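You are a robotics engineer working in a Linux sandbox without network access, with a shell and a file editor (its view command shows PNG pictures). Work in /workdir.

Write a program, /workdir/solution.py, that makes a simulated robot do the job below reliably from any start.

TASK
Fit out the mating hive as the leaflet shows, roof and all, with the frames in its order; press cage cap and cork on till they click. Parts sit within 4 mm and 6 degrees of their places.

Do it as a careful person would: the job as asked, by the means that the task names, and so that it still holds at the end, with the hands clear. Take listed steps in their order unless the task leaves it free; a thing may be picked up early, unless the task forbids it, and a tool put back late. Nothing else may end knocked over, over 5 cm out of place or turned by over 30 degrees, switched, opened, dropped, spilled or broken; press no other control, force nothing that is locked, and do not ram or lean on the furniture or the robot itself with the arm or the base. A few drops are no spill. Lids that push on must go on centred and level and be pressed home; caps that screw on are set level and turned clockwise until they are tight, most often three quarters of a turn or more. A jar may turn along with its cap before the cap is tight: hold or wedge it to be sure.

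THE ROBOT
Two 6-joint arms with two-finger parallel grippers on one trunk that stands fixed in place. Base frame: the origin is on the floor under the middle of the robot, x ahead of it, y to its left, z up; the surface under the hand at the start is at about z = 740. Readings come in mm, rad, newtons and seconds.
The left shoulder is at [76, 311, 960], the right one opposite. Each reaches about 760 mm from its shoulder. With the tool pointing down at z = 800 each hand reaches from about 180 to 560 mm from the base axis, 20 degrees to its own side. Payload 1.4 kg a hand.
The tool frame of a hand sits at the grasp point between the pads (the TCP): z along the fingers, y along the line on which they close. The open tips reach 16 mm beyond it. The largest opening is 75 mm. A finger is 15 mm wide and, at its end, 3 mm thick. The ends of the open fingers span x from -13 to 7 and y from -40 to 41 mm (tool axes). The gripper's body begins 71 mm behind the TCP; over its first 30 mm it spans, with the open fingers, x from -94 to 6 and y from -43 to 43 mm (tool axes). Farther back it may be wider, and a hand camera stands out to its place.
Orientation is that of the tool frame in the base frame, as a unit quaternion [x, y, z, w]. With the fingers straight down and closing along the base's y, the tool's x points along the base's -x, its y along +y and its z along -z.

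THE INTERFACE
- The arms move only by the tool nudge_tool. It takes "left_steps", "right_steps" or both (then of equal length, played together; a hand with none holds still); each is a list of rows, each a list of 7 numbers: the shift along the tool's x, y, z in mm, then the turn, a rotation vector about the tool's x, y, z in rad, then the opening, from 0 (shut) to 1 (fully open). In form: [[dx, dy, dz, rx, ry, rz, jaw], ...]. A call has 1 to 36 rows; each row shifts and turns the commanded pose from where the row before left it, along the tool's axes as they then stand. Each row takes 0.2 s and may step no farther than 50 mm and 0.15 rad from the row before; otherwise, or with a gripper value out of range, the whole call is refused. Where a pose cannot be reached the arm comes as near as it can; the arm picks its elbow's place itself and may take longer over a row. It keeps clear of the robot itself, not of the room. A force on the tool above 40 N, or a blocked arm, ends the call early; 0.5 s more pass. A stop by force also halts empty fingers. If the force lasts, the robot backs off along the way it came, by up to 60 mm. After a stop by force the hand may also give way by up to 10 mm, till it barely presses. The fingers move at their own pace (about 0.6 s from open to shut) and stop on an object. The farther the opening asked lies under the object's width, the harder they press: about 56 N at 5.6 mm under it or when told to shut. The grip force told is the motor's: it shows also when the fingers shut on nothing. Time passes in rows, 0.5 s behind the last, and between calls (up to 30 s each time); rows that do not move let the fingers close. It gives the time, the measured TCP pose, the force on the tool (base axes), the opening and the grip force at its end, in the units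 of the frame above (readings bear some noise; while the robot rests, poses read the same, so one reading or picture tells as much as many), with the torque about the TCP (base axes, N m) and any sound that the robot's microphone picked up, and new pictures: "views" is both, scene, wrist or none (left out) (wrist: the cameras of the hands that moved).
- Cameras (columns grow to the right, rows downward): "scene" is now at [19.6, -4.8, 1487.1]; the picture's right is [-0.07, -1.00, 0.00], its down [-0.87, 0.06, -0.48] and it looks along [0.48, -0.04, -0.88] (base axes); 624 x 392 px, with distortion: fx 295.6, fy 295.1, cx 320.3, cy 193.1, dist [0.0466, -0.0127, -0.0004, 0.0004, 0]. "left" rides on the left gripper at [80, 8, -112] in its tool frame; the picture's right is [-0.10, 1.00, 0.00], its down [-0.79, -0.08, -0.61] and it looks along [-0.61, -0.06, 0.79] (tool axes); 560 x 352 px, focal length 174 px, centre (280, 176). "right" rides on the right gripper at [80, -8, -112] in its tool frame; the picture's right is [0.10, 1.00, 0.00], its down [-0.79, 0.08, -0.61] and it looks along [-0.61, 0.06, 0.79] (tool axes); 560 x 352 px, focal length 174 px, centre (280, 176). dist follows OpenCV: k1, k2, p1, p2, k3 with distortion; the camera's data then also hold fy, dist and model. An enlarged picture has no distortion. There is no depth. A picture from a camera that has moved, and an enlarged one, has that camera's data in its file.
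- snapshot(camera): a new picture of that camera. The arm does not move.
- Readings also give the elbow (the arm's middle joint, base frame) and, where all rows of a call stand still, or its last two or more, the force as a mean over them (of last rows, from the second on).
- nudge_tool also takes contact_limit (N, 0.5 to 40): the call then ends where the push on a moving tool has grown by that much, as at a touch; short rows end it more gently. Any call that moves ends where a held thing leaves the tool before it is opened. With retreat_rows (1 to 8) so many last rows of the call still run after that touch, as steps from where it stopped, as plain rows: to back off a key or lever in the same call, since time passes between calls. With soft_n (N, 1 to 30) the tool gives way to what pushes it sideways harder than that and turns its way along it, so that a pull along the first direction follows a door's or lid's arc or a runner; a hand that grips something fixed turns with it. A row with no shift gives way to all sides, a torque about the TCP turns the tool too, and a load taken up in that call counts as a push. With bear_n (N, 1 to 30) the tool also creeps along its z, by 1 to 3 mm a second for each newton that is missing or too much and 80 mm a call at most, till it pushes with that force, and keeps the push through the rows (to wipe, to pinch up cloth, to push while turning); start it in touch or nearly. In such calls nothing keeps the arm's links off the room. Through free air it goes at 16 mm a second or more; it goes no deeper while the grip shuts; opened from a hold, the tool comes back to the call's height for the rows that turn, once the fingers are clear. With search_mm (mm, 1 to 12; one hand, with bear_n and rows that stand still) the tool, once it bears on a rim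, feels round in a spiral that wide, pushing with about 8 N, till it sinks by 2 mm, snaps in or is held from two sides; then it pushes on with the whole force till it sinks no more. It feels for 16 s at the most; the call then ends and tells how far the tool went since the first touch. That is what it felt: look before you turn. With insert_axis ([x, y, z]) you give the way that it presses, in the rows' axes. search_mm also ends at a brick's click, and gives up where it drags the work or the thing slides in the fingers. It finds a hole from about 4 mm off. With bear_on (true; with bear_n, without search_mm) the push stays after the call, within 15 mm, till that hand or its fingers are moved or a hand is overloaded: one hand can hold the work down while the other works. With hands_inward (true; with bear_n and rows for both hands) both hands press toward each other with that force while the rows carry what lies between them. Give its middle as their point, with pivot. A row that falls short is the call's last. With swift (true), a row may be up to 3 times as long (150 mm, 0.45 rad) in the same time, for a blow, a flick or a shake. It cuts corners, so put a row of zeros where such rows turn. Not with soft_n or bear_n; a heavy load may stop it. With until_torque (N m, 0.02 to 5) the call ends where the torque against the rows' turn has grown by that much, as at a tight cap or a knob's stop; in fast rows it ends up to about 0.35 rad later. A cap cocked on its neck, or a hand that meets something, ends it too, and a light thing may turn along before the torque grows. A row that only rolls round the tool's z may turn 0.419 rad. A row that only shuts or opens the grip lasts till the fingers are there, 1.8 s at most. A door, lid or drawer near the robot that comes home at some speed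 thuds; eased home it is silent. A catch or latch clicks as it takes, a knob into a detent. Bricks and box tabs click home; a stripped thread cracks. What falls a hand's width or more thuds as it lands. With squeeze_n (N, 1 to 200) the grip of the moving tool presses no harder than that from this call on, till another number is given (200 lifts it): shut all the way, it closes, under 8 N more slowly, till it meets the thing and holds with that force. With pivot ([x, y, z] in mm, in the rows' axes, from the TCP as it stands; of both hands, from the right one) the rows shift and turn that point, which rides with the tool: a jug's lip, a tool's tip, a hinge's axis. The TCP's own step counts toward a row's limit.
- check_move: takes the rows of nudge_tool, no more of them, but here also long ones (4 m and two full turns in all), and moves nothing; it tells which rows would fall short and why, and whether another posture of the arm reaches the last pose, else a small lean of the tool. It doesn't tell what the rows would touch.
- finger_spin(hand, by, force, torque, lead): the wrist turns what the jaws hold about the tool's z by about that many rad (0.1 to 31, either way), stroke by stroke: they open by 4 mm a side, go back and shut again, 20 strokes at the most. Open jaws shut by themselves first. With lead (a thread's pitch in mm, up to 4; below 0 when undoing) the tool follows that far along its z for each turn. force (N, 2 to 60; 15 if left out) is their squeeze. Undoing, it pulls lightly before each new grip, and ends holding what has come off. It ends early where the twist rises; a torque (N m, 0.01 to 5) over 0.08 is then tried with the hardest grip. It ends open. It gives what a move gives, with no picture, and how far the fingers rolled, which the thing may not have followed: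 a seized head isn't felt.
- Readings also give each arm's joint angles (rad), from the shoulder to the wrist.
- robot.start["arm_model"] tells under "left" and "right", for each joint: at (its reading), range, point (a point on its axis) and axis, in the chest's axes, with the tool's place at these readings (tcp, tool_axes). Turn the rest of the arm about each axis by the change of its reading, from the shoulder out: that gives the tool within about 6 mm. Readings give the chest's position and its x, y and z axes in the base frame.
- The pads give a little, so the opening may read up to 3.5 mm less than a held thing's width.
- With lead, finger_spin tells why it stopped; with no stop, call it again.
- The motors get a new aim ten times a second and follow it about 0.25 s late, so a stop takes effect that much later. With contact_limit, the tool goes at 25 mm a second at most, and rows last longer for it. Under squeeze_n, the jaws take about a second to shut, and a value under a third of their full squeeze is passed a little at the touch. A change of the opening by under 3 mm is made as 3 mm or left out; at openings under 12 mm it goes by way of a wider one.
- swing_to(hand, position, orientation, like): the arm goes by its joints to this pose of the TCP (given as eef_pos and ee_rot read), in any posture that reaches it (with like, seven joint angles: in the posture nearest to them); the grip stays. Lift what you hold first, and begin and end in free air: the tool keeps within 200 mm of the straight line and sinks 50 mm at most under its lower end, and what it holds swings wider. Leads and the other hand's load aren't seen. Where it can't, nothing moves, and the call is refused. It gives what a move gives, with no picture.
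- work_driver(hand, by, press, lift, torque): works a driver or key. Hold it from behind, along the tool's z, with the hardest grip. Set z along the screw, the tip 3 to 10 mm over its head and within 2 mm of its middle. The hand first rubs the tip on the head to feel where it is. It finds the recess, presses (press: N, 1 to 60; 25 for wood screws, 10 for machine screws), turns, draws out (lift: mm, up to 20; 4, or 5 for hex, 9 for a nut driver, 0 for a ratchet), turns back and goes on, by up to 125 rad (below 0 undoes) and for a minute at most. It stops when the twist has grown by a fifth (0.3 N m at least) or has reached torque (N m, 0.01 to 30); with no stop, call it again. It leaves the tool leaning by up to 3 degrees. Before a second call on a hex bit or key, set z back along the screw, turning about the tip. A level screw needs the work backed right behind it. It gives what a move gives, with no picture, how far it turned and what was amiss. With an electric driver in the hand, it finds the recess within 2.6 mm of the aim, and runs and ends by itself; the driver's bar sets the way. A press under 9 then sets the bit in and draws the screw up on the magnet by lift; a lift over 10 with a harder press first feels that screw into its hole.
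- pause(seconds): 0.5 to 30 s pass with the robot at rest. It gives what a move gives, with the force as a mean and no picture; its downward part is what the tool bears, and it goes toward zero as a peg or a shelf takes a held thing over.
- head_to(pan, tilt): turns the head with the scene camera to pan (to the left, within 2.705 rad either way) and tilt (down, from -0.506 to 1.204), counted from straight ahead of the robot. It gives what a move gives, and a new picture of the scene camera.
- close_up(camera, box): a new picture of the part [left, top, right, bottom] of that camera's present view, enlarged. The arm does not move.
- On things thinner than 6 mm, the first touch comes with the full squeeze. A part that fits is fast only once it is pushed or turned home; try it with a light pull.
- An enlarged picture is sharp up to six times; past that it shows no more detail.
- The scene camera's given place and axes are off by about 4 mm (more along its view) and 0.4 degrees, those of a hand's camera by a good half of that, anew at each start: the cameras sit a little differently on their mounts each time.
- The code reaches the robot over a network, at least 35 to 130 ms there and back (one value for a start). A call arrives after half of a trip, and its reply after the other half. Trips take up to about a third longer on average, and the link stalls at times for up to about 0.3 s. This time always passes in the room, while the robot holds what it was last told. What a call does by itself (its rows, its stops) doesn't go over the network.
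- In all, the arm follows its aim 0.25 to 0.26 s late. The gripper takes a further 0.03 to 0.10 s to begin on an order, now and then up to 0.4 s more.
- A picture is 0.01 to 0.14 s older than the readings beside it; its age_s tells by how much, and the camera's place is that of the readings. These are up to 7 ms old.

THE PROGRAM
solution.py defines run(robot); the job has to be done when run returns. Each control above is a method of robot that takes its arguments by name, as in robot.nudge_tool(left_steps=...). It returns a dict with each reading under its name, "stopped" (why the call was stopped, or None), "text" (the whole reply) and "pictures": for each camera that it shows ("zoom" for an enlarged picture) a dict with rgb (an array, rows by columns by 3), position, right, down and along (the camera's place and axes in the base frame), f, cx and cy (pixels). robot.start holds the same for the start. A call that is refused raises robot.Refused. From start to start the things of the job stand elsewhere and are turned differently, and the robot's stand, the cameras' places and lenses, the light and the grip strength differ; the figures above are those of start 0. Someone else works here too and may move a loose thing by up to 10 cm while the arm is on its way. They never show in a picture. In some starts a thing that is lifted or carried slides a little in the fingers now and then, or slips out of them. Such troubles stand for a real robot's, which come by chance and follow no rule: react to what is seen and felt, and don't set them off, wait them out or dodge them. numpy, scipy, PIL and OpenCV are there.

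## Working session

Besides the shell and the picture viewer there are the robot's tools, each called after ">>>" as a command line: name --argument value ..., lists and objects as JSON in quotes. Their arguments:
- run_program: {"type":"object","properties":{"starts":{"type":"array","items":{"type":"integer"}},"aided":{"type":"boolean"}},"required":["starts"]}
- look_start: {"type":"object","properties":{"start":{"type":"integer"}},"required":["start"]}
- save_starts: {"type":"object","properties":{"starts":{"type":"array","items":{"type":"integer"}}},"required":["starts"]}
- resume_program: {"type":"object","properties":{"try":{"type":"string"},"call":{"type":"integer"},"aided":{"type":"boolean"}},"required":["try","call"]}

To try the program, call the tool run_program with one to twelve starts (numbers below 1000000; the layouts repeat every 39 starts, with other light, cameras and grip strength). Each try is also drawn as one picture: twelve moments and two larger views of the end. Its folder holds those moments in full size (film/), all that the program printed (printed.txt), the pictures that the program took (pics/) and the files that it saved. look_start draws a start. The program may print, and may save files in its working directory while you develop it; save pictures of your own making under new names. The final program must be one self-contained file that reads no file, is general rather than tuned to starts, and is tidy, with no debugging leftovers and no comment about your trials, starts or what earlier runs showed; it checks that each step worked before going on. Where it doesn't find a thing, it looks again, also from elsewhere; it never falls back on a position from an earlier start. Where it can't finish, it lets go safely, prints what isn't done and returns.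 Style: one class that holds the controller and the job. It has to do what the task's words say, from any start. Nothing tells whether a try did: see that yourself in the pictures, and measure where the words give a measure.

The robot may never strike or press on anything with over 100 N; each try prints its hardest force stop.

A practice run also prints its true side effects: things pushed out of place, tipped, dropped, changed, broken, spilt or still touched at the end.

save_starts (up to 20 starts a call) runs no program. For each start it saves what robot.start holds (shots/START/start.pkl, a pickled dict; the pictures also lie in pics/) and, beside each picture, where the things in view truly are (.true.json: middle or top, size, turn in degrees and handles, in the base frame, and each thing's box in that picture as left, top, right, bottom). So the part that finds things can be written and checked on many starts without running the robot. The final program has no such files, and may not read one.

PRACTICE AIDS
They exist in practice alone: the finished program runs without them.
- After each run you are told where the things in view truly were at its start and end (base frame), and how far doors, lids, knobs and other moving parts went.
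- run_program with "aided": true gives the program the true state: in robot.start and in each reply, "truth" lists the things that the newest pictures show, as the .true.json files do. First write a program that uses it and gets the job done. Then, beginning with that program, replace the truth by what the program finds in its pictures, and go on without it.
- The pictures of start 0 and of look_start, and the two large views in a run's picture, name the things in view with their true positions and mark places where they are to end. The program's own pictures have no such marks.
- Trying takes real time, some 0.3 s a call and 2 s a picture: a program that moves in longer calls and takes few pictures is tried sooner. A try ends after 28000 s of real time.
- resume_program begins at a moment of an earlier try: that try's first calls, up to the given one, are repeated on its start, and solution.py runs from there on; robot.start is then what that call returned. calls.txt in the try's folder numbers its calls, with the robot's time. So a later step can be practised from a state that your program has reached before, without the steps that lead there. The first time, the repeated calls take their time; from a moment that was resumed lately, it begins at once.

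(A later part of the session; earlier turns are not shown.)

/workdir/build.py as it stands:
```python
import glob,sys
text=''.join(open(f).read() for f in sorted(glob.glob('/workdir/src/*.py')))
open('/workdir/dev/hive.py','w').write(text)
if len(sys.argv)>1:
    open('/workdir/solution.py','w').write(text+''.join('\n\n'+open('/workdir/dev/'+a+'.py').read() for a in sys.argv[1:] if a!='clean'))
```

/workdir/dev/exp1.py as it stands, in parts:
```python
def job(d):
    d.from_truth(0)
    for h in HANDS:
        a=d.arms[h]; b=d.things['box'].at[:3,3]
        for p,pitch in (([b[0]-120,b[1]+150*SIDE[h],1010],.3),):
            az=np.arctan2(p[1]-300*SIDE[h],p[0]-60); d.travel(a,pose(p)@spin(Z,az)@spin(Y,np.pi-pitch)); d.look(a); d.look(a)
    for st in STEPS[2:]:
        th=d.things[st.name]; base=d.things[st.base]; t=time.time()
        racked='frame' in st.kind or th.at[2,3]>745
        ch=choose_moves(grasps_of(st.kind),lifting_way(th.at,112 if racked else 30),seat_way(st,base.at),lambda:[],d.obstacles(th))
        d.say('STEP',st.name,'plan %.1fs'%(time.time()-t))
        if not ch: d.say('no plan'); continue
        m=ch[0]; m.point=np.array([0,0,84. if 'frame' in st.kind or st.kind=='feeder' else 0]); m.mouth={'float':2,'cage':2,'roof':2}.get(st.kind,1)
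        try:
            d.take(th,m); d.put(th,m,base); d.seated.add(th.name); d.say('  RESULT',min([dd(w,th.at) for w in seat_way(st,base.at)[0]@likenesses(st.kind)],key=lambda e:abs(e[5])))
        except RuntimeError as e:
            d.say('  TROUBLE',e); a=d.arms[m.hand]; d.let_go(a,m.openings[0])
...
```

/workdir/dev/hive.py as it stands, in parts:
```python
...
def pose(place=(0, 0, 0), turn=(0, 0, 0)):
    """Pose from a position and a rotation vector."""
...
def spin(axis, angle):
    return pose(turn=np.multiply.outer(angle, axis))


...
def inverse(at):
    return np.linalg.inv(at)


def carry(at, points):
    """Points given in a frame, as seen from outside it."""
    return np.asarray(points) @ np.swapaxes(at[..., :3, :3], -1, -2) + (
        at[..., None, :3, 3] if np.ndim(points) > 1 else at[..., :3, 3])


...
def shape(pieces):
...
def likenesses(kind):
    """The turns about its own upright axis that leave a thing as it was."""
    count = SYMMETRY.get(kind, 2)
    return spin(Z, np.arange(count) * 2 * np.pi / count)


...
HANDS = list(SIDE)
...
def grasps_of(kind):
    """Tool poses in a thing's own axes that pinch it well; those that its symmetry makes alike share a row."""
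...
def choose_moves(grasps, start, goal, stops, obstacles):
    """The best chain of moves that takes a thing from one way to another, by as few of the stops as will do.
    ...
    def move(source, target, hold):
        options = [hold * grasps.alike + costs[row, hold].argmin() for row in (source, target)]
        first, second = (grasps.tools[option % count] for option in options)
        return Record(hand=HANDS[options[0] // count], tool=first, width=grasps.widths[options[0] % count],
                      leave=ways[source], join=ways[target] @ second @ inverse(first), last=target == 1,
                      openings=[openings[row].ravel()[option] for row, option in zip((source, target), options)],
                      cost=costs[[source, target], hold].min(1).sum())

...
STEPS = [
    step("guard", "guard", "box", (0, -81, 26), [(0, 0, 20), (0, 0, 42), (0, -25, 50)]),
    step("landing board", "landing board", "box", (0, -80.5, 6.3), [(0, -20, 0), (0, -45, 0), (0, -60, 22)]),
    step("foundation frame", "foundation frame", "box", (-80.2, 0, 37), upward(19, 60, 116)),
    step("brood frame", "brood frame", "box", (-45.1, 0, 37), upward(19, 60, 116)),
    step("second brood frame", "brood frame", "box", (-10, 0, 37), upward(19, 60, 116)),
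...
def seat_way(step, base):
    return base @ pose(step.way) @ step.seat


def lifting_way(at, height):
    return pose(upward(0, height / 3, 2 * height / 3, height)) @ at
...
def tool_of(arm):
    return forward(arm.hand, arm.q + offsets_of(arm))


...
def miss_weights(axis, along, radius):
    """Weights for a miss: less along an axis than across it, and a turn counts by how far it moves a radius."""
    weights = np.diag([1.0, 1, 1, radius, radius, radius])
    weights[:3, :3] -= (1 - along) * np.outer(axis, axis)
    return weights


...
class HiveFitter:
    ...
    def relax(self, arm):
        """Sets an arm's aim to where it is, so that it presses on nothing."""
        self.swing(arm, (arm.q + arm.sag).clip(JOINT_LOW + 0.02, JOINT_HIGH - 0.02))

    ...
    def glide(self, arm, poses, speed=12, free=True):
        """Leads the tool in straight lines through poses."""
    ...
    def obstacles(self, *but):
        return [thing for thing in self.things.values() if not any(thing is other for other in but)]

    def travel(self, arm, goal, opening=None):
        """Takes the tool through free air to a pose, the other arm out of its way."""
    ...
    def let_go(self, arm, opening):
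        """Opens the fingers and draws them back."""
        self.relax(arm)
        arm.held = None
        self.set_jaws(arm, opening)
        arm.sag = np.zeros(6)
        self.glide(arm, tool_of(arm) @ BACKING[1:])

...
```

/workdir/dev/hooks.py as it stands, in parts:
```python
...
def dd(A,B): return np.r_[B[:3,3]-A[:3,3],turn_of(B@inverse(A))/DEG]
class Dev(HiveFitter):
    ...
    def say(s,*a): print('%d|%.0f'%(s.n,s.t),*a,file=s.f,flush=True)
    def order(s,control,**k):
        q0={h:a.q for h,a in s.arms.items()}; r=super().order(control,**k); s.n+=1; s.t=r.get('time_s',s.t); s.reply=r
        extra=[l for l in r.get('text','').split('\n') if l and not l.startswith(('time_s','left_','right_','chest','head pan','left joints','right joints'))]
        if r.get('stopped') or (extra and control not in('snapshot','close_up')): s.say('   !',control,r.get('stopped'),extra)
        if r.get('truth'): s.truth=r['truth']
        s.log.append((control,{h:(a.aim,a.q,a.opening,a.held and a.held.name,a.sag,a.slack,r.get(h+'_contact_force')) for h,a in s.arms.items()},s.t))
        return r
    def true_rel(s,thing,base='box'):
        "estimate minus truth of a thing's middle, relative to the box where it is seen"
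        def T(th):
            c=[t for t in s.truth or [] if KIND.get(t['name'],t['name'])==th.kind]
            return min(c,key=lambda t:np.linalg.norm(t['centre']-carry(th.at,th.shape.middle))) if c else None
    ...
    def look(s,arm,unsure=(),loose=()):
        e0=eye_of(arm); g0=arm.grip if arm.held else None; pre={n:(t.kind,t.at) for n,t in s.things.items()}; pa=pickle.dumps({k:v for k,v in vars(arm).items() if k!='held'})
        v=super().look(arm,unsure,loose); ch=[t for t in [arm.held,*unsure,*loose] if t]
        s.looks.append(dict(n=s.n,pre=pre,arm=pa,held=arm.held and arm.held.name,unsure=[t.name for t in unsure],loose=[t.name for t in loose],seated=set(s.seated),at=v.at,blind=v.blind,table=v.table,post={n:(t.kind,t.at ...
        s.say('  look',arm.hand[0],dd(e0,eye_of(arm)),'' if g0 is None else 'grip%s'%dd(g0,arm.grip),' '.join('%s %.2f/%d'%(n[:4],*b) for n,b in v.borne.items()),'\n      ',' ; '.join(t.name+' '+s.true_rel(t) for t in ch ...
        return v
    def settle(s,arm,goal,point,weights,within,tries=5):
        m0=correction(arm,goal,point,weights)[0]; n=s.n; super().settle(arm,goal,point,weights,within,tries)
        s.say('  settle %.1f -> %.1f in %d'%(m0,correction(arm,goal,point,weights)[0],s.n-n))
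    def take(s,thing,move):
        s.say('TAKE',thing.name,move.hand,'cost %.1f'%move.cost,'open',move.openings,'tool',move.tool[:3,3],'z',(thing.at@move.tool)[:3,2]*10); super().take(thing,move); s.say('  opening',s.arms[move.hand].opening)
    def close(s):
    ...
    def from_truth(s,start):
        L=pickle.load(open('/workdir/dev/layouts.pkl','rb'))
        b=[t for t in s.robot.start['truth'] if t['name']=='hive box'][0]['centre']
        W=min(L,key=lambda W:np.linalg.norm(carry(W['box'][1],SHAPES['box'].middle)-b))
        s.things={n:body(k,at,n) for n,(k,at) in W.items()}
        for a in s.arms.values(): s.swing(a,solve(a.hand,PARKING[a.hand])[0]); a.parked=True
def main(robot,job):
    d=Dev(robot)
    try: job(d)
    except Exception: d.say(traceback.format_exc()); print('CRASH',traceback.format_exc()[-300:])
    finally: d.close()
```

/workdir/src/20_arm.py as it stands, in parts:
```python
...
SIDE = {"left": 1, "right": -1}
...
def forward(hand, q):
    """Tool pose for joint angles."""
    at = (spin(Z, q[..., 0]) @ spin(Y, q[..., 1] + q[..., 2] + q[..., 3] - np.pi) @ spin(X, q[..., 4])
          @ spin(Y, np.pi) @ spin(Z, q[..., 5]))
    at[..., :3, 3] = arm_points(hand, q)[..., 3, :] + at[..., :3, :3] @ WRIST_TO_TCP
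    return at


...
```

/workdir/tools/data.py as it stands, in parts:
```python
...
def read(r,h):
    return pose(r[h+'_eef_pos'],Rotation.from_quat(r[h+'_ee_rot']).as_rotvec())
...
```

View /workdir/runs/016_start0/film.png

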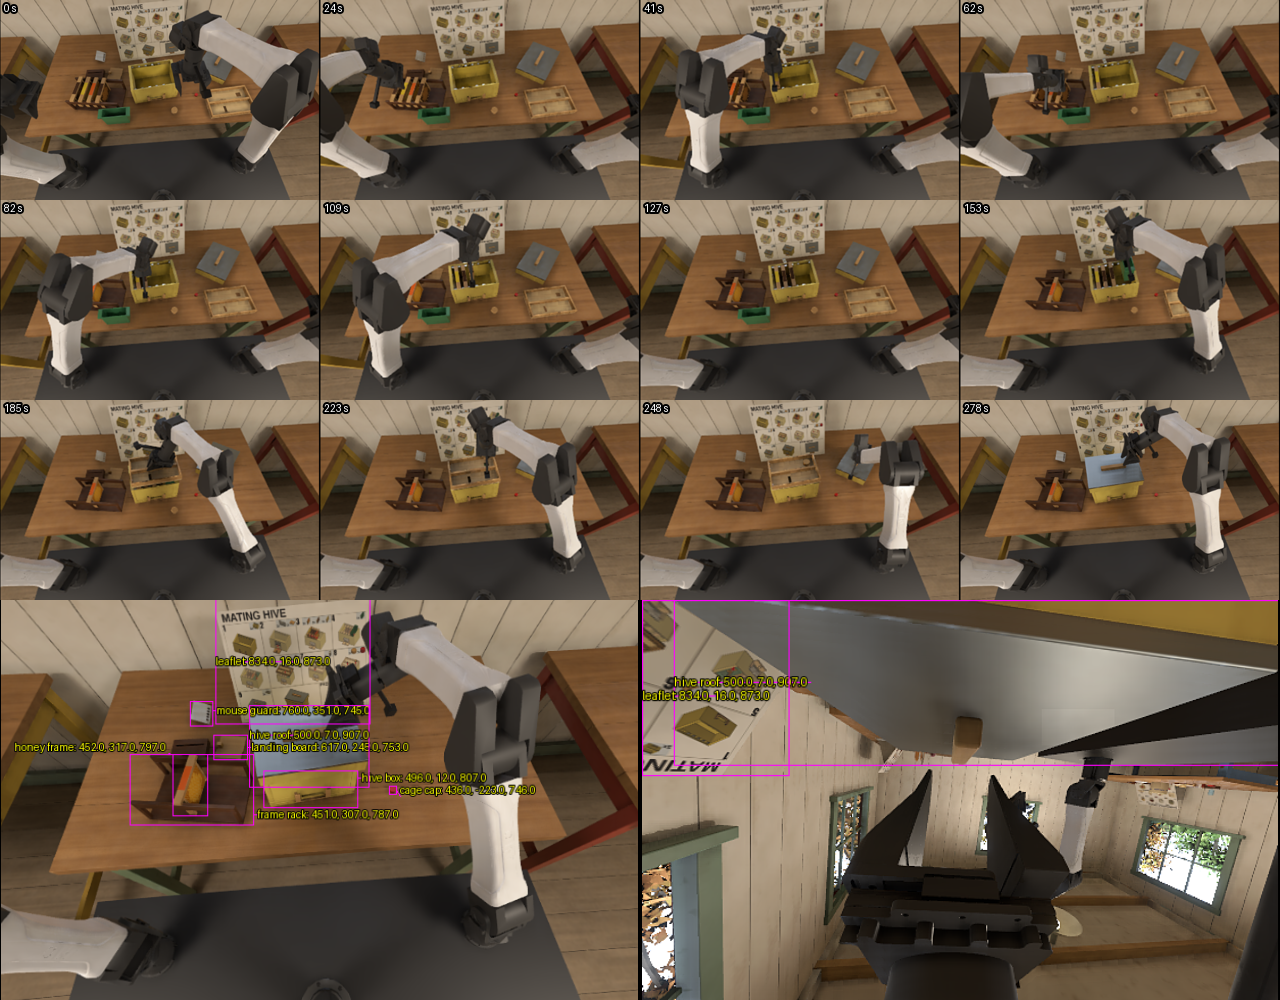

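```bash
cd /workdir && ls runs/016_start20/pics | head -60 | tr '\n' ' '; cat tools/mont.py; sed -n 60,80p runs/016_start20/calls.txt | cut -c1-200
```

```text
000_left.json 000_left.png 000_right.json 000_right.png 000_scene.json 000_scene.png 005_left.json 005_left.png 006_left.json 006_left.png 010_right.json 010_right.png 011_right.json 011_right.png 015_left.json 015_left.png 027_left.json 027_left.png 030_left.json 030_left.png 039_left.json 039_left.png 042_left.json 042_left.png 050_left.json 050_left.png 053_left.json 053_left.png 063_left.json 063_left.png 066_left.json 066_left.png 079_left.json 079_left.png 085_left.json 085_left.png 098_left.json 098_left.png 100_left.json 100_left.png 111_left.json 111_left.png 123_right.json 123_right.png 135_right.json 135_right.png 140_right.json 140_right.png 153_right.json 153_right.png 158_left.json 158_left.png 173_right.json 173_right.png 185_right.json 185_right.png 187_right.json 187_right.png 194_right.json 194_right.png import sys,cv2,numpy as np
def mont(files,out,cols=2,scale=1.0,label=True):
    ims=[cv2.imread(f) if isinstance(f,str) else f for f in files]
    if scale!=1: ims=[cv2.resize(i,None,fx=scale,fy=scale,interpolation=cv2.INTER_CUBIC if scale>1 else cv2.INTER_AREA) for i in ims]
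    h=max(i.shape[0] for i in ims);w=max(i.shape[1] for i in ims)
    rows=(len(ims)+cols-1)//cols
    M=np.zeros((rows*h,cols*w,3),np.uint8)
    for k,i in enumerate(ims):
        y,x=(k//cols)*h,(k%cols)*w
        M[y:y+i.shape[0],x:x+i.shape[1]]=i
        if label and isinstance(files[k],str):
            p=files[k].split('/')
            cv2.putText(M,(p[1].split('_')[-1] if len(p)>2 else '')+' '+p[-1][:-4],(x+3,y+12),0,0.42,(0,255,255),1)
    cv2.imwrite(out,M)
if __name__=='__main__':
    mont(sys.argv[4:],sys.argv[1],int(sys.argv[2]),float(sys.argv[3]))
60 103.9 s nudge_tool
61 109.7 s nudge_tool
62 109.8 s snapshot
63 113.2 s nudge_tool
64 114.3 s nudge_tool
65 115.4 s nudge_tool
66 116.4 s nudge_tool
67 116.6 s snapshot
68 117.8 s nudge_tool
69 118.8 s nudge_tool
70 119.9 s nudge_tool
71 121.0 s nudge_tool
72 122.0 s nudge_tool
73 123.1 s nudge_tool
74 126.2 s nudge_tool
75 127.1 s swing_to
76 128.7 s nudge_tool
77 130.8 s nudge_tool
78 131.0 s snapshot
79 134.7 s nudge_tool
80 134.9 s snapshot
```

```bash
cd /workdir && P=runs/016_start20/pics; python3 tools/mont.py /tmp/m.png 2 1.2 $P/063_left.png $P/066_left.png $P/079_left.png $P/050_left.png $P/053_left.png $P/042_left.png; grep -A14 "STEP second" runs/016_start20/log.txt | cut -c1-230
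```

```text
50|87 STEP second brood frame plan 0.1s
50|87 TAKE second brood frame left cost 2.9 open [np.float64(45.0), np.float64(34.0)] tool [-0.  -4.1 96.1] z [ 4.1  0.1 -9.1]
52|91   look l [ 1.7 -1.2 -0.7 -0.7  0.3 -0.2]  box 0.50/63 guar 0.84/114 foun 0.42/109 broo 0.59/94 seco 0.66/180 hone 0.47/246 feed 0.72/174 floa 0.64/14 rack 0.57/277 
       second brood frame err[0.5 1.2 0. ] tilt 0/0 rel[ 0.6  1.1 -0.5]
54|94   settle 2.2 -> 1.7 in 1
58|99   settle 3.3 -> 1.9 in 3
60|104   opening 18.2
62|110   look l [ 0.9  0.7  1.4  0.  -0.2 -0. ] grip[-3.4 -0.5  0.2 -0.4 -0.5 -0.1] box 0.66/100 foun 0.53/157 broo 0.49/208 seco 0.52/125 hone 0.79/8 feed 0.84/22 crow 0.82/6 cage 0.55/78 roof 0.75/223 rack 0.48/22 
       second brood frame err[ 1.4  0.9 -0.5] tilt 1/1 rel[ 1.3  1.  -1. ] TRUE in box [-11.    4.5 157.4] yaw 0 ; box err[ 0.1 -0.1  0.5] tilt 0/0
66|116   settle 26.9 -> 21.6 in 3
67|116   look l [ 4.6  1.7  1.8  0.3 -1.1  0.3] grip[ 7.4  4.5 -2.5 -2.   4.8  0.6] box 0.64/160 land 0.84/41 foun 0.72/140 broo 0.48/197 seco 0.21/131 feed 0.82/13 roof 0.67/100 rack 0.30/11 part 0.87/112 
       second brood frame err[ 20.   3. -10.] tilt 27/2 rel[ 18.9   2.6 -10.5] TRUE in box [-11.    7.5  89.5] yaw 0
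73|123   settle 27.3 -> 6.9 in 6
78|131   look l [-3.1 -1.9 -1.3 -0.1  0.6 -0.3]  box 0.12/178 land 0.77/42 foun 0.13/156 broo 0.13/198 seco 0.28/157 feed 0.84/50 crow 0.33/32 rack 0.49/12 part 0.87/88 
       second brood frame err[25.9 -1.8 -8.9] tilt 30/5 rel[  0.7 -16.2  -9.4] TRUE in box [-9.8  4.7 89.5] yaw -2
```

View /tmp/m.png

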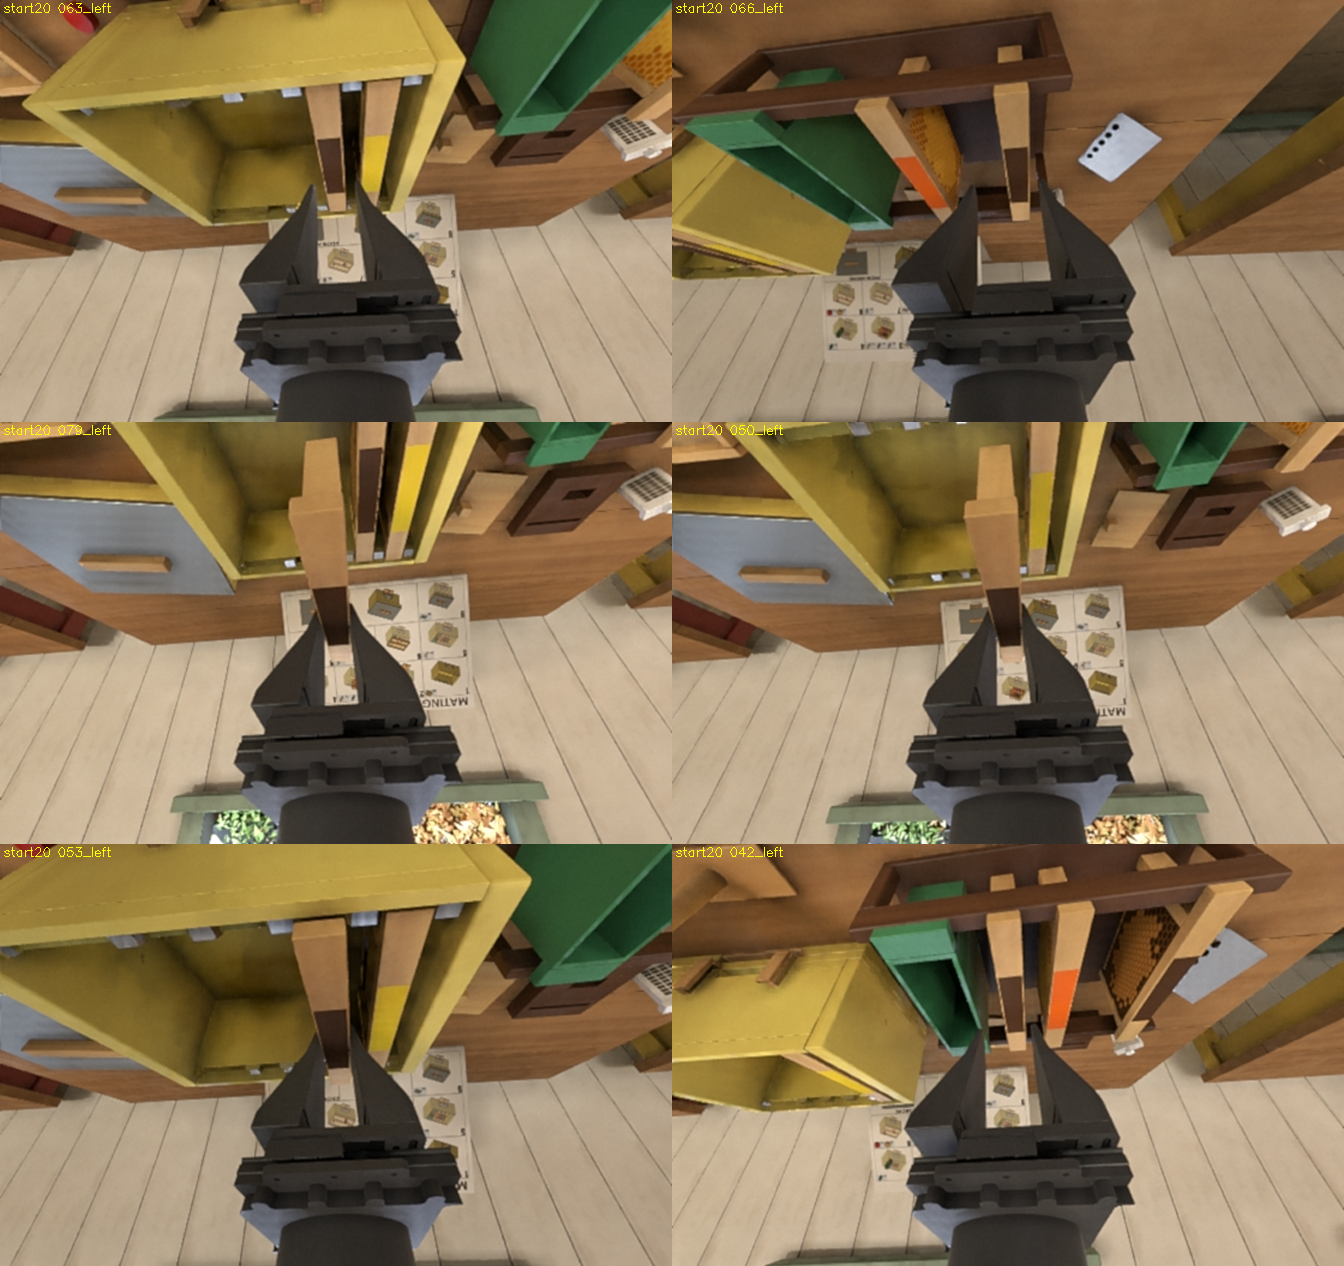

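```bash
cd /workdir && cat tools/p2.py && python3 build.py && time python3 tools/p2.py 2>&1 | tail -45
```

```text
from data import *
Ls=layouts()
for s in map(int,sys.argv[1:]):
    W=Ls[s]; line=''
    for st in STEPS:
        if st.name not in W: continue
        th=W[st.name]; racked='frame' in st.kind or (st.kind=='feeder' and th.at[2,3]>745); t=time.time(); ways=seat_way(st,W[st.base].at)
        ch=choose_moves(grasps_of(st.kind),lifting_way(th.at,112 if racked else 30),ways,lambda:[],[o for o in W.values() if o is not th])
        line+=' %s:%s'%(st.name[:4],'%s%.1f'%(ch[0].hand[0],ch[0].cost) if ch else '--')+('(%.0fs)'%(time.time()-t) if time.time()-t>3 else '')
        th.at=ways[0]
    print(s,line)
real	0m0.370s
user	0m0.460s
sys	0m0.053s
```

```bash
cd /workdir && (python3 tools/p2.py $(seq 0 19) > /tmp/a.txt & python3 tools/p2.py $(seq 20 38) > /tmp/b.txt; wait; cat /tmp/a.txt /tmp/b.txt)
```

```text
0  guar:-- land:-- foun:l2.9 broo:l3.0 seco:l2.9 hone:l2.9 feed:r3.1 floa:-- crow:r6.6 cage:-- cork:r4.6 cap:r5.6 roof:r2.4
1  guar:-- land:-- foun:l4.2 broo:l4.1 seco:l3.6 hone:l5.1 feed:-- floa:r6.3 crow:-- cage:-- cork:r5.6 cap:r5.8 roof:--
2  guar:-- land:-- foun:l3.1 broo:l3.9 seco:l3.3 hone:-- feed:-- floa:r4.8 crow:r3.2 cage:-- cork:r4.0 cap:-- roof:--
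3  guar:-- land:-- foun:l7.7 broo:-- seco:-- hone:-- feed:-- floa:-- crow:r2.0 cage:-- cork:r6.9 cap:r5.6 roof:r2.4
4  guar:-- land:-- foun:-- broo:l4.9 seco:l4.2 hone:l4.2 feed:l6.0 floa:-- crow:r2.1 cage:-- cork:l6.2 cap:r6.5 roof:r2.1
5  guar:-- land:-- foun:-- broo:-- seco:-- hone:l7.8 feed:r3.5 floa:-- crow:-- cage:-- cork:r4.6 cap:r6.3 roof:--
6  guar:-- land:-- foun:l4.3 broo:l4.0 seco:l3.7 hone:l8.3 feed:r8.4 floa:r4.8 crow:r4.7 cage:r7.1 cork:r4.6 roof:--
7  guar:-- land:-- foun:-- broo:r4.2 seco:-- hone:r6.4 feed:r6.4 floa:-- crow:r1.6 cage:-- cork:r8.3 cap:r5.0 roof:--
8  guar:-- land:-- foun:l10.8 broo:r3.1 seco:-- hone:r3.6 feed:r2.9 floa:-- crow:r5.5 cage:-- cork:r4.0 cap:r4.9 roof:--
9  guar:-- land:-- foun:l2.9 broo:l4.3 seco:l2.9 hone:l4.6 feed:l5.0 floa:-- crow:r1.6 cage:l6.6 cork:-- cap:r5.0 roof:r1.5
10  guar:-- land:-- foun:-- broo:l3.6 seco:-- hone:-- feed:r4.4 floa:-- crow:r6.2 cage:-- cork:r6.0 cap:r5.4 roof:r1.7
11  guar:-- land:-- foun:l2.9 broo:l3.2 seco:l2.9 hone:l3.5 feed:l7.2 floa:-- crow:r2.0 cage:-- cork:-- cap:r8.5 roof:r1.6
12  guar:-- land:l5.8 foun:l7.4 broo:l3.9 seco:l11.6 hone:l7.2 feed:r3.5 floa:r5.6 crow:-- cage:-- cork:r4.6 cap:r5.7 roof:--
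13  guar:-- land:-- foun:l4.0 broo:l4.8 seco:l7.2 hone:r9.2 feed:r4.5 floa:r4.4 crow:r1.4 cage:-- cork:r3.9 cap:r4.9 roof:--
14  guar:-- land:-- foun:-- broo:r7.9 seco:-- hone:r11.7 feed:r5.6 floa:r4.7 crow:r1.4 cage:r7.2 cork:r4.6 cap:r4.9 roof:r2.1
15  guar:-- land:-- foun:l2.9 broo:l2.9 seco:l3.3 hone:l4.1 feed:r3.1 floa:r4.9 crow:r1.4 cage:-- cork:r5.6 cap:r5.0 roof:r1.5
16  guar:-- land:-- foun:l9.7 broo:r4.1 seco:l9.4 hone:r9.1 feed:r4.6 floa:r6.0 crow:-- cage:-- cork:r4.6 cap:r5.3 roof:--
17  guar:-- land:-- foun:-- broo:l3.8 seco:l2.9 hone:l2.9 feed:-- floa:l4.8 crow:r1.6 cage:-- cork:l4.9 cap:r4.9 roof:--
18  guar:-- land:-- foun:l5.0 broo:l4.1 seco:l3.6 hone:l5.7 feed:-- floa:r6.3 crow:-- cage:-- cork:r5.6 cap:r6.0 roof:--
19  guar:-- land:-- foun:-- broo:-- seco:-- hone:-- feed:-- floa:l4.8 crow:-- cage:-- cork:r4.0 cap:l6.0 roof:r4.2
20  guar:-- land:-- foun:l2.9 broo:l2.9 seco:l2.9 hone:l2.9 feed:l3.5 floa:r4.8 crow:l2.1 cage:l6.9 cork:r6.5 cap:l5.3 roof:r1.8
21  guar:-- land:-- foun:-- broo:-- seco:-- hone:-- feed:-- floa:l7.8 crow:-- cage:-- cork:r4.6 cap:r8.8 roof:--
22  guar:-- land:-- foun:l3.1 broo:l3.0 seco:l3.2 hone:l3.8 feed:l3.9 floa:r6.0 crow:r6.1 cage:l8.0 cap:r5.1 roof:--
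23  guar:-- land:-- foun:l3.4 broo:l6.0 seco:l4.1 hone:-- feed:-- floa:-- crow:r1.9 cage:-- cork:l4.6 cap:l6.5 roof:r1.8
24  guar:-- land:-- foun:l2.9 broo:l3.1 seco:l2.9 hone:l3.3 feed:l6.7 floa:-- crow:r1.4 cage:-- cork:r3.6 cap:l4.9 roof:r4.3
25  guar:-- land:-- foun:-- broo:-- seco:-- hone:-- feed:r3.0 floa:r4.8 crow:r3.9 cage:-- cork:r3.4 cap:r5.6 roof:r1.6
26  guar:-- land:-- foun:l3.4 broo:l3.8 seco:l7.7 hone:-- feed:-- floa:r4.8 crow:r6.5 cage:-- cork:l9.1 cap:r4.9 roof:r3.9
27  guar:-- land:-- foun:-- broo:-- seco:-- hone:-- feed:l10.8 floa:-- crow:-- cage:-- cork:l7.0 cap:l6.8 roof:--
28  guar:-- land:-- foun:-- broo:-- seco:-- hone:-- feed:-- floa:-- crow:-- cage:-- cork:r4.6 cap:-- roof:--
29  guar:-- land:-- foun:l2.9 broo:l3.0 seco:l2.9 hone:l4.6 feed:-- floa:r4.6 crow:r1.4 cage:-- cork:r3.6 cap:r6.7 roof:r2.2
30  guar:-- land:-- foun:l3.1 broo:l3.1 seco:l4.9 hone:l4.2 feed:l6.0 floa:-- crow:r2.9 cage:-- cork:l9.3 cap:l5.9 roof:--
31  guar:-- land:-- foun:l3.7 broo:l4.7 seco:l6.7 hone:l11.2 feed:l4.6 floa:r5.5 crow:r5.8 cage:l7.2 cork:r3.8 cap:r5.9 roof:r1.5
32  guar:-- land:-- foun:-- broo:-- seco:-- hone:-- feed:-- floa:r3.8 crow:r1.7 cage:-- cork:r3.4 cap:r5.0 roof:r1.5
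33  guar:-- land:-- foun:-- broo:-- seco:-- hone:-- feed:l5.9 floa:r6.8 crow:r7.0 cage:-- cork:-- cap:r6.7 roof:r1.5
34  guar:-- land:-- foun:l4.4 broo:l6.8 seco:-- hone:-- feed:-- floa:r4.5 crow:r1.8 cage:r12.0 cork:r3.5 cap:r4.9 roof:r2.9
35  guar:-- land:-- foun:l2.9 broo:l2.9 seco:l2.9 hone:l2.9 feed:l2.9 floa:r4.8 crow:r3.7 cage:l10.4 cork:r4.0 roof:--
36  guar:-- land:-- foun:l3.2 broo:l3.4 seco:l3.5 hone:l5.0 feed:l8.0 floa:r4.8 crow:r2.8 cage:-- cork:r4.0 roof:--
37  guar:-- land:-- foun:-- broo:-- seco:-- hone:-- feed:l3.6 floa:r3.8 crow:r1.7 cage:-- cork:r3.4 cap:r6.0 roof:r1.7
38  guar:-- land:-- foun:l3.8 broo:l3.1 seco:l4.5 hone:l5.3 feed:r3.9 floa:r5.6 crow:r2.1 cage:r7.5 cork:r4.0 roof:r2.1
```

```bash
cd /workdir && python3 - <<'E'
import re
s=open('dev/hooks.py').read()
s=s.replace("'head pan','left joints','right joints'))]","'head pan','left joints','right joints','stops so far'))]")
s=s.replace("'open',move.openings,","'open',np.array(move.openings),")
s=s.replace("return r\n    def true_rel","return r\n    def force(s,arm): return np.array(s.reply[arm.hand+'_contact_force'])\n    def true_rel")
open('dev/hooks.py','w').write(s)
E
cat > dev/exp2.py <<'E'
def bear(d,a,axis,n,rows=3,**k):
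    t0=tool_of(a); ax=(forward(a.hand,a.aim)[:3,:3].T@axis).tolist()
    r=d.order('nudge_tool',**{a.hand+'_steps':[[0,0,0,0,0,0,a.jaw/75]]*rows},bear_n=n,insert_axis=ax,**k)
    d.say('  bear',n,k,dd(t0,tool_of(a)),'F',d.force(a),'open',a.opening)
    return r
def put2(d,thing,move,base,gates):
    arm,way=d.arms[move.hand],inverse(base.at)@move.join
    def tool_for(h): return base.at@pose(h*Z)@way[0]@inverse(arm.grip)
    weights=miss_weights(-Z,0.35,max(np.linalg.norm(thing.shape.half[:2]),25))
    d.travel(arm,base.at@way[-1]@inverse(arm.grip)); d.look(arm,unsure=[base])
    for h,pz,within in gates:
        point=carry(arm.grip,pz*Z); d.glide(arm,[tool_for(h)],8); d.settle(arm,tool_for(h),point,weights,2,3); d.look(arm)
        point=carry(arm.grip,pz*Z); d.settle(arm,tool_for(h),point,weights,within,6)
    return arm,tool_for
def job(d):
    d.from_truth(0)
    for h in HANDS:
        a=d.arms[h]; b=d.things['box'].at[:3,3]
        for p,pitch in (([b[0]-120,b[1]+150*SIDE[h],1010],.3),):
            az=np.arctan2(p[1]-300*SIDE[h],p[0]-60); d.travel(a,pose(p)@spin(Z,az)@spin(Y,np.pi-pitch)); d.look(a); d.look(a)
    for st in STEPS[8:]:
        if st.name not in d.things: continue
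        th=d.things[st.name]; base=d.things[st.base]; t=time.time()
        ch=choose_moves(grasps_of(st.kind),lifting_way(th.at,30),seat_way(st,base.at),lambda:[],d.obstacles(th))
        d.say('STEP',st.name,'plan %.1fs'%(time.time()-t))
        if not ch: d.say('no plan'); continue
        m=ch[0]
        try:
            d.take(th,m)
            gates={'crown board':[(7,0,1.2)],'cage':[(61,0,0.9)],'cork':[(15,0,0.9)],'cap':[(13,0,0.9)],'roof':[(48,0,1.5)]}[st.kind]
            a,tool_for=put2(d,th,m,base,gates); d.say('  free F',d.force(a))
            if st.kind in('crown board','roof'):
                d.glide(a,[tool_for(-2)],4,free=False)
            else:
                d.glide(a,[tool_for(gates[0][0]-6)],3,free=False); d.say('  F',d.force(a)); d.look(a)
                bear(d,a,-Z,10 if st.kind=='cage' else 28,search_mm=5); d.relax(a); d.look(a)
                if st.kind=='cage':
                    d.glide(a,[tool_for(-2)],4,free=False); d.say('  F',d.force(a)); d.look(a)
            d.let_go(a,m.openings[1]); d.look(a,loose=[th])
            d.seated.add(th.name); d.say('  RESULT',min([dd(w,th.at) for w in seat_way(st,base.at)[0]@likenesses(st.kind)],key=lambda e:abs(e[5])))
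        except RuntimeError as e:
            d.say('  TROUBLE',e); a=d.arms[m.hand]; d.let_go(a,m.openings[0])
def run(robot): main(robot,job)
E
python3 build.py hooks exp2
```

```text
(no output)
```

>>> run_program --starts '[20,31,14,38]' --aided true

```text
start 20: the program ran to its end; ended at 307 s after 148 calls; force stops 0; side effects: none; picture: runs/017_start20/film.png
truly, at the start (base frame, mm): hive box middle [436.0, 50.0, 807.0], turned -90.0 degrees; landing board middle [545.0, 288.0, 753.0], turned -9.0 degrees; mouse guard middle [428.0, 572.0, 745.0], turned 158.0 degrees; foundation frame middle [366.0, 400.0, 797.0], turned -88.0 degrees; brood frame middle [369.0, 320.0, 797.0], turned -88.0 degrees; brood frame middle [364.0, 440.0, 797.0], turned -88.0 degrees; honey frame middle [367.0, 360.0, 797.0], turned -88.0 degrees; frame feeder middle [370.0, 265.0, 797.0], turned -88.0 degrees; feeder float middle [295.0, 87.0, 782.0], turned -1.0 degrees; crown board middle [325.0, -298.0, 755.0], turned -91.0 degrees; queen cage middle [530.0, 500.0, 776.0], turned 41.0 degrees; hive roof middle [546.0, -264.0, 773.0], turned -99.0 degrees; cage cap middle [363.0, -111.0, 746.0], turned -8.0 degrees; feed cork middle [258.0, 177.0, 752.0], turned -6.0 degrees; frame rack middle [367.0, 350.0, 787.0], turned -88.0 degrees; parts block middle [550.0, 410.0, 752.0], turned -90.0 degrees
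truly, at the end (base frame, mm): hive box middle [436.0, 50.0, 807.0], turned -90.0 degrees; landing board middle [545.0, 288.0, 753.0], turned -9.0 degrees; mouse guard middle [428.0, 572.0, 745.0], turned 158.0 degrees; foundation frame middle [366.0, 400.0, 797.0], turned -88.0 degrees; brood frame middle [369.0, 320.0, 797.0], turned -88.0 degrees; brood frame middle [364.0, 440.0, 797.0], turned -88.0 degrees; honey frame middle [367.0, 360.0, 797.0], turned -88.0 degrees; frame feeder middle [370.0, 265.0, 797.0], turned -88.0 degrees; feeder float middle [295.0, 87.0, 782.0], turned -1.0 degrees; crown board middle [444.0, 41.0, 890.0], turned -90.0 degrees; queen cage middle [406.0, 69.0, 861.0], turned 90.0 degrees; hive roof middle [445.0, 39.0, 908.0], turned -90.0 degrees; cage cap middle [406.0, 69.0, 896.0], turned -137.0 degrees; feed cork middle [493.0, -28.0, 893.0], turned -58.0 degrees; frame rack middle [367.0, 350.0, 787.0], turned -88.0 degrees; leaflet middle [804.0, 135.0, 873.0], turned -89.0 degrees

start 31: the program ran to its end; ended at 261 s after 127 calls; force stops 0; side effects: none; picture: runs/017_start31/film.png
truly, at the start (base frame, mm): hive box middle [386.0, -28.0, 807.0], turned -91.0 degrees; landing board middle [555.0, 140.0, 753.0], turned -99.0 degrees; mouse guard middle [634.0, 291.0, 745.0], turned -84.0 degrees; foundation frame middle [302.0, 336.0, 797.0], turned -84.0 degrees; brood frame middle [310.0, 256.0, 797.0], turned -84.0 degrees; brood frame middle [298.0, 375.0, 797.0], turned -84.0 degrees; honey frame middle [306.0, 296.0, 797.0], turned -84.0 degrees; frame feeder middle [541.0, -24.0, 787.0], turned -160.0 degrees; feeder float middle [253.0, -38.0, 782.0], turned 0.0 degrees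; crown board middle [278.0, -402.0, 755.0], turned -90.0 degrees; queen cage middle [468.0, 163.0, 776.0], turned -140.0 degrees; hive roof middle [513.0, -322.0, 773.0], turned -90.0 degrees; cage cap middle [316.0, -186.0, 746.0], turned 135.0 degrees; feed cork middle [267.0, -221.0, 752.0], turned 172.0 degrees; frame rack middle [307.0, 286.0, 787.0], turned -84.0 degrees; parts block middle [500.0, 310.0, 752.0], turned -90.0 degrees
truly, at the end (base frame, mm): hive box middle [386.0, -28.0, 807.0], turned -91.0 degrees; landing board middle [555.0, 140.0, 753.0], turned -99.0 degrees; mouse guard middle [634.0, 291.0, 745.0], turned -84.0 degrees; foundation frame middle [302.0, 336.0, 797.0], turned -84.0 degrees; brood frame middle [310.0, 256.0, 797.0], turned -84.0 degrees; brood frame middle [298.0, 375.0, 797.0], turned -84.0 degrees; honey frame middle [306.0, 296.0, 797.0], turned -84.0 degrees; frame feeder middle [541.0, -24.0, 787.0], turned -160.0 degrees; feeder float middle [253.0, -38.0, 782.0], turned 0.0 degrees; crown board middle [396.0, -26.0, 890.0], turned -91.0 degrees; queen cage middle [349.0, 0.0, 906.0], turned -91.0 degrees; hive roof middle [399.0, -28.0, 927.0], turned 89.0 degrees; cage cap middle [361.0, -28.0, 887.0], turned -96.0 degrees; leaflet middle [753.0, -16.0, 873.0], turned -97.0 degrees; frame rack middle [307.0, 286.0, 787.0], turned -84.0 degrees

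start 14: the program ran to its end; ended at 265 s after 142 calls; force stops 0; side effects: none; picture: runs/017_start14/film.png
truly, at the start (base frame, mm): hive box middle [476.0, -210.0, 807.0], turned -9.0 degrees; landing board middle [568.0, 31.0, 753.0], turned 29.0 degrees; mouse guard middle [647.0, 226.0, 745.0], turned -43.0 degrees; foundation frame middle [386.0, 214.0, 797.0], turned -94.0 degrees; brood frame middle [381.0, 134.0, 797.0], turned -94.0 degrees; brood frame middle [389.0, 254.0, 797.0], turned -94.0 degrees; honey frame middle [384.0, 174.0, 797.0], turned -94.0 degrees; frame feeder middle [378.0, 79.0, 797.0], turned -94.0 degrees; feeder float middle [275.0, -83.0, 782.0], turned -117.0 degrees; crown board middle [354.0, -468.0, 755.0], turned -85.0 degrees; queen cage middle [370.0, -36.0, 776.0], turned 63.0 degrees; hive roof middle [559.0, -552.0, 773.0], turned -92.0 degrees; cage cap middle [505.0, -372.0, 746.0], turned -155.0 degrees; feed cork middle [468.0, -34.0, 752.0], turned 44.0 degrees; frame rack middle [383.0, 164.0, 787.0], turned -94.0 degrees; parts block middle [550.0, 210.0, 752.0], turned -90.0 degrees
truly, at the end (base frame, mm): hive box middle [476.0, -210.0, 807.0], turned -9.0 degrees; landing board middle [568.0, 31.0, 753.0], turned 29.0 degrees; mouse guard middle [647.0, 226.0, 745.0], turned -43.0 degrees; foundation frame middle [386.0, 214.0, 797.0], turned -94.0 degrees; brood frame middle [381.0, 134.0, 797.0], turned -94.0 degrees; brood frame middle [389.0, 254.0, 797.0], turned -94.0 degrees; honey frame middle [384.0, 174.0, 797.0], turned -94.0 degrees; frame feeder middle [378.0, 79.0, 797.0], turned -94.0 degrees; feeder float middle [275.0, -83.0, 782.0], turned -117.0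 degrees; crown board middle [477.0, -206.0, 890.0], turned -9.0 degrees; queen cage middle [444.0, -239.0, 861.0], turned -9.0 degrees; hive roof middle [479.0, -205.0, 900.0], turned -9.0 degrees; feed cork middle [556.0, -180.0, 886.0], turned 112.0 degrees; frame rack middle [383.0, 164.0, 787.0], turned -94.0 degrees; leaflet middle [809.0, -77.0, 873.0], turned -94.0 degrees

start 38: the program ran to its end; ended at 130 s after 66 calls; force stops 2, the hardest at 47 N; side effects: none; picture: runs/017_start38/film.png
truly, at the start (base frame, mm): hive box middle [485.0, -100.0, 807.0], turned -90.0 degrees; landing board middle [680.0, 33.0, 753.0], turned -1.0 degrees; mouse guard middle [561.0, 137.0, 745.0], turned 155.0 degrees; foundation frame middle [418.0, 248.0, 797.0], turned -89.0 degrees; brood frame middle [419.0, 168.0, 797.0], turned -89.0 degrees; brood frame middle [418.0, 288.0, 797.0], turned -89.0 degrees; honey frame middle [419.0, 208.0, 797.0], turned -89.0 degrees; frame feeder middle [420.0, 113.0, 797.0], turned -89.0 degrees; feeder float middle [325.0, -46.0, 782.0], turned -89.0 degrees; crown board middle [380.0, -383.0, 755.0], turned -86.0 degrees; queen cage middle [300.0, 46.0, 776.0], turned 37.0 degrees; hive roof middle [652.0, -521.0, 773.0], turned 26.0 degrees; feed cork middle [335.0, -187.0, 752.0], turned -170.0 degrees; frame rack middle [419.0, 198.0, 787.0], turned -89.0 degrees; parts block middle [600.0, 260.0, 752.0], turned -90.0 degrees
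truly, at the end (base frame, mm): hive box middle [485.0, -100.0, 807.0], turned -90.0 degrees; landing board middle [680.0, 33.0, 753.0], turned -1.0 degrees; mouse guard middle [561.0, 137.0, 745.0], turned 155.0 degrees; foundation frame middle [418.0, 248.0, 797.0], turned -89.0 degrees; brood frame middle [419.0, 168.0, 797.0], turned -89.0 degrees; brood frame middle [418.0, 288.0, 797.0], turned -89.0 degrees; honey frame middle [419.0, 208.0, 797.0], turned -89.0 degrees; frame feeder middle [420.0, 113.0, 797.0], turned -89.0 degrees; feeder float middle [325.0, -46.0, 782.0], turned -89.0 degrees; crown board middle [368.0, -428.0, 755.0], turned -83.0 degrees; queen cage middle [309.0, -371.0, 778.0], turned -82.0 degrees; hive roof middle [652.0, -521.0, 773.0], turned 26.0 degrees; cage cap middle [648.0, -214.0, 746.0], turned 134.0 degrees; feed cork middle [423.0, -460.0, 762.0], turned 98.0 degrees
```

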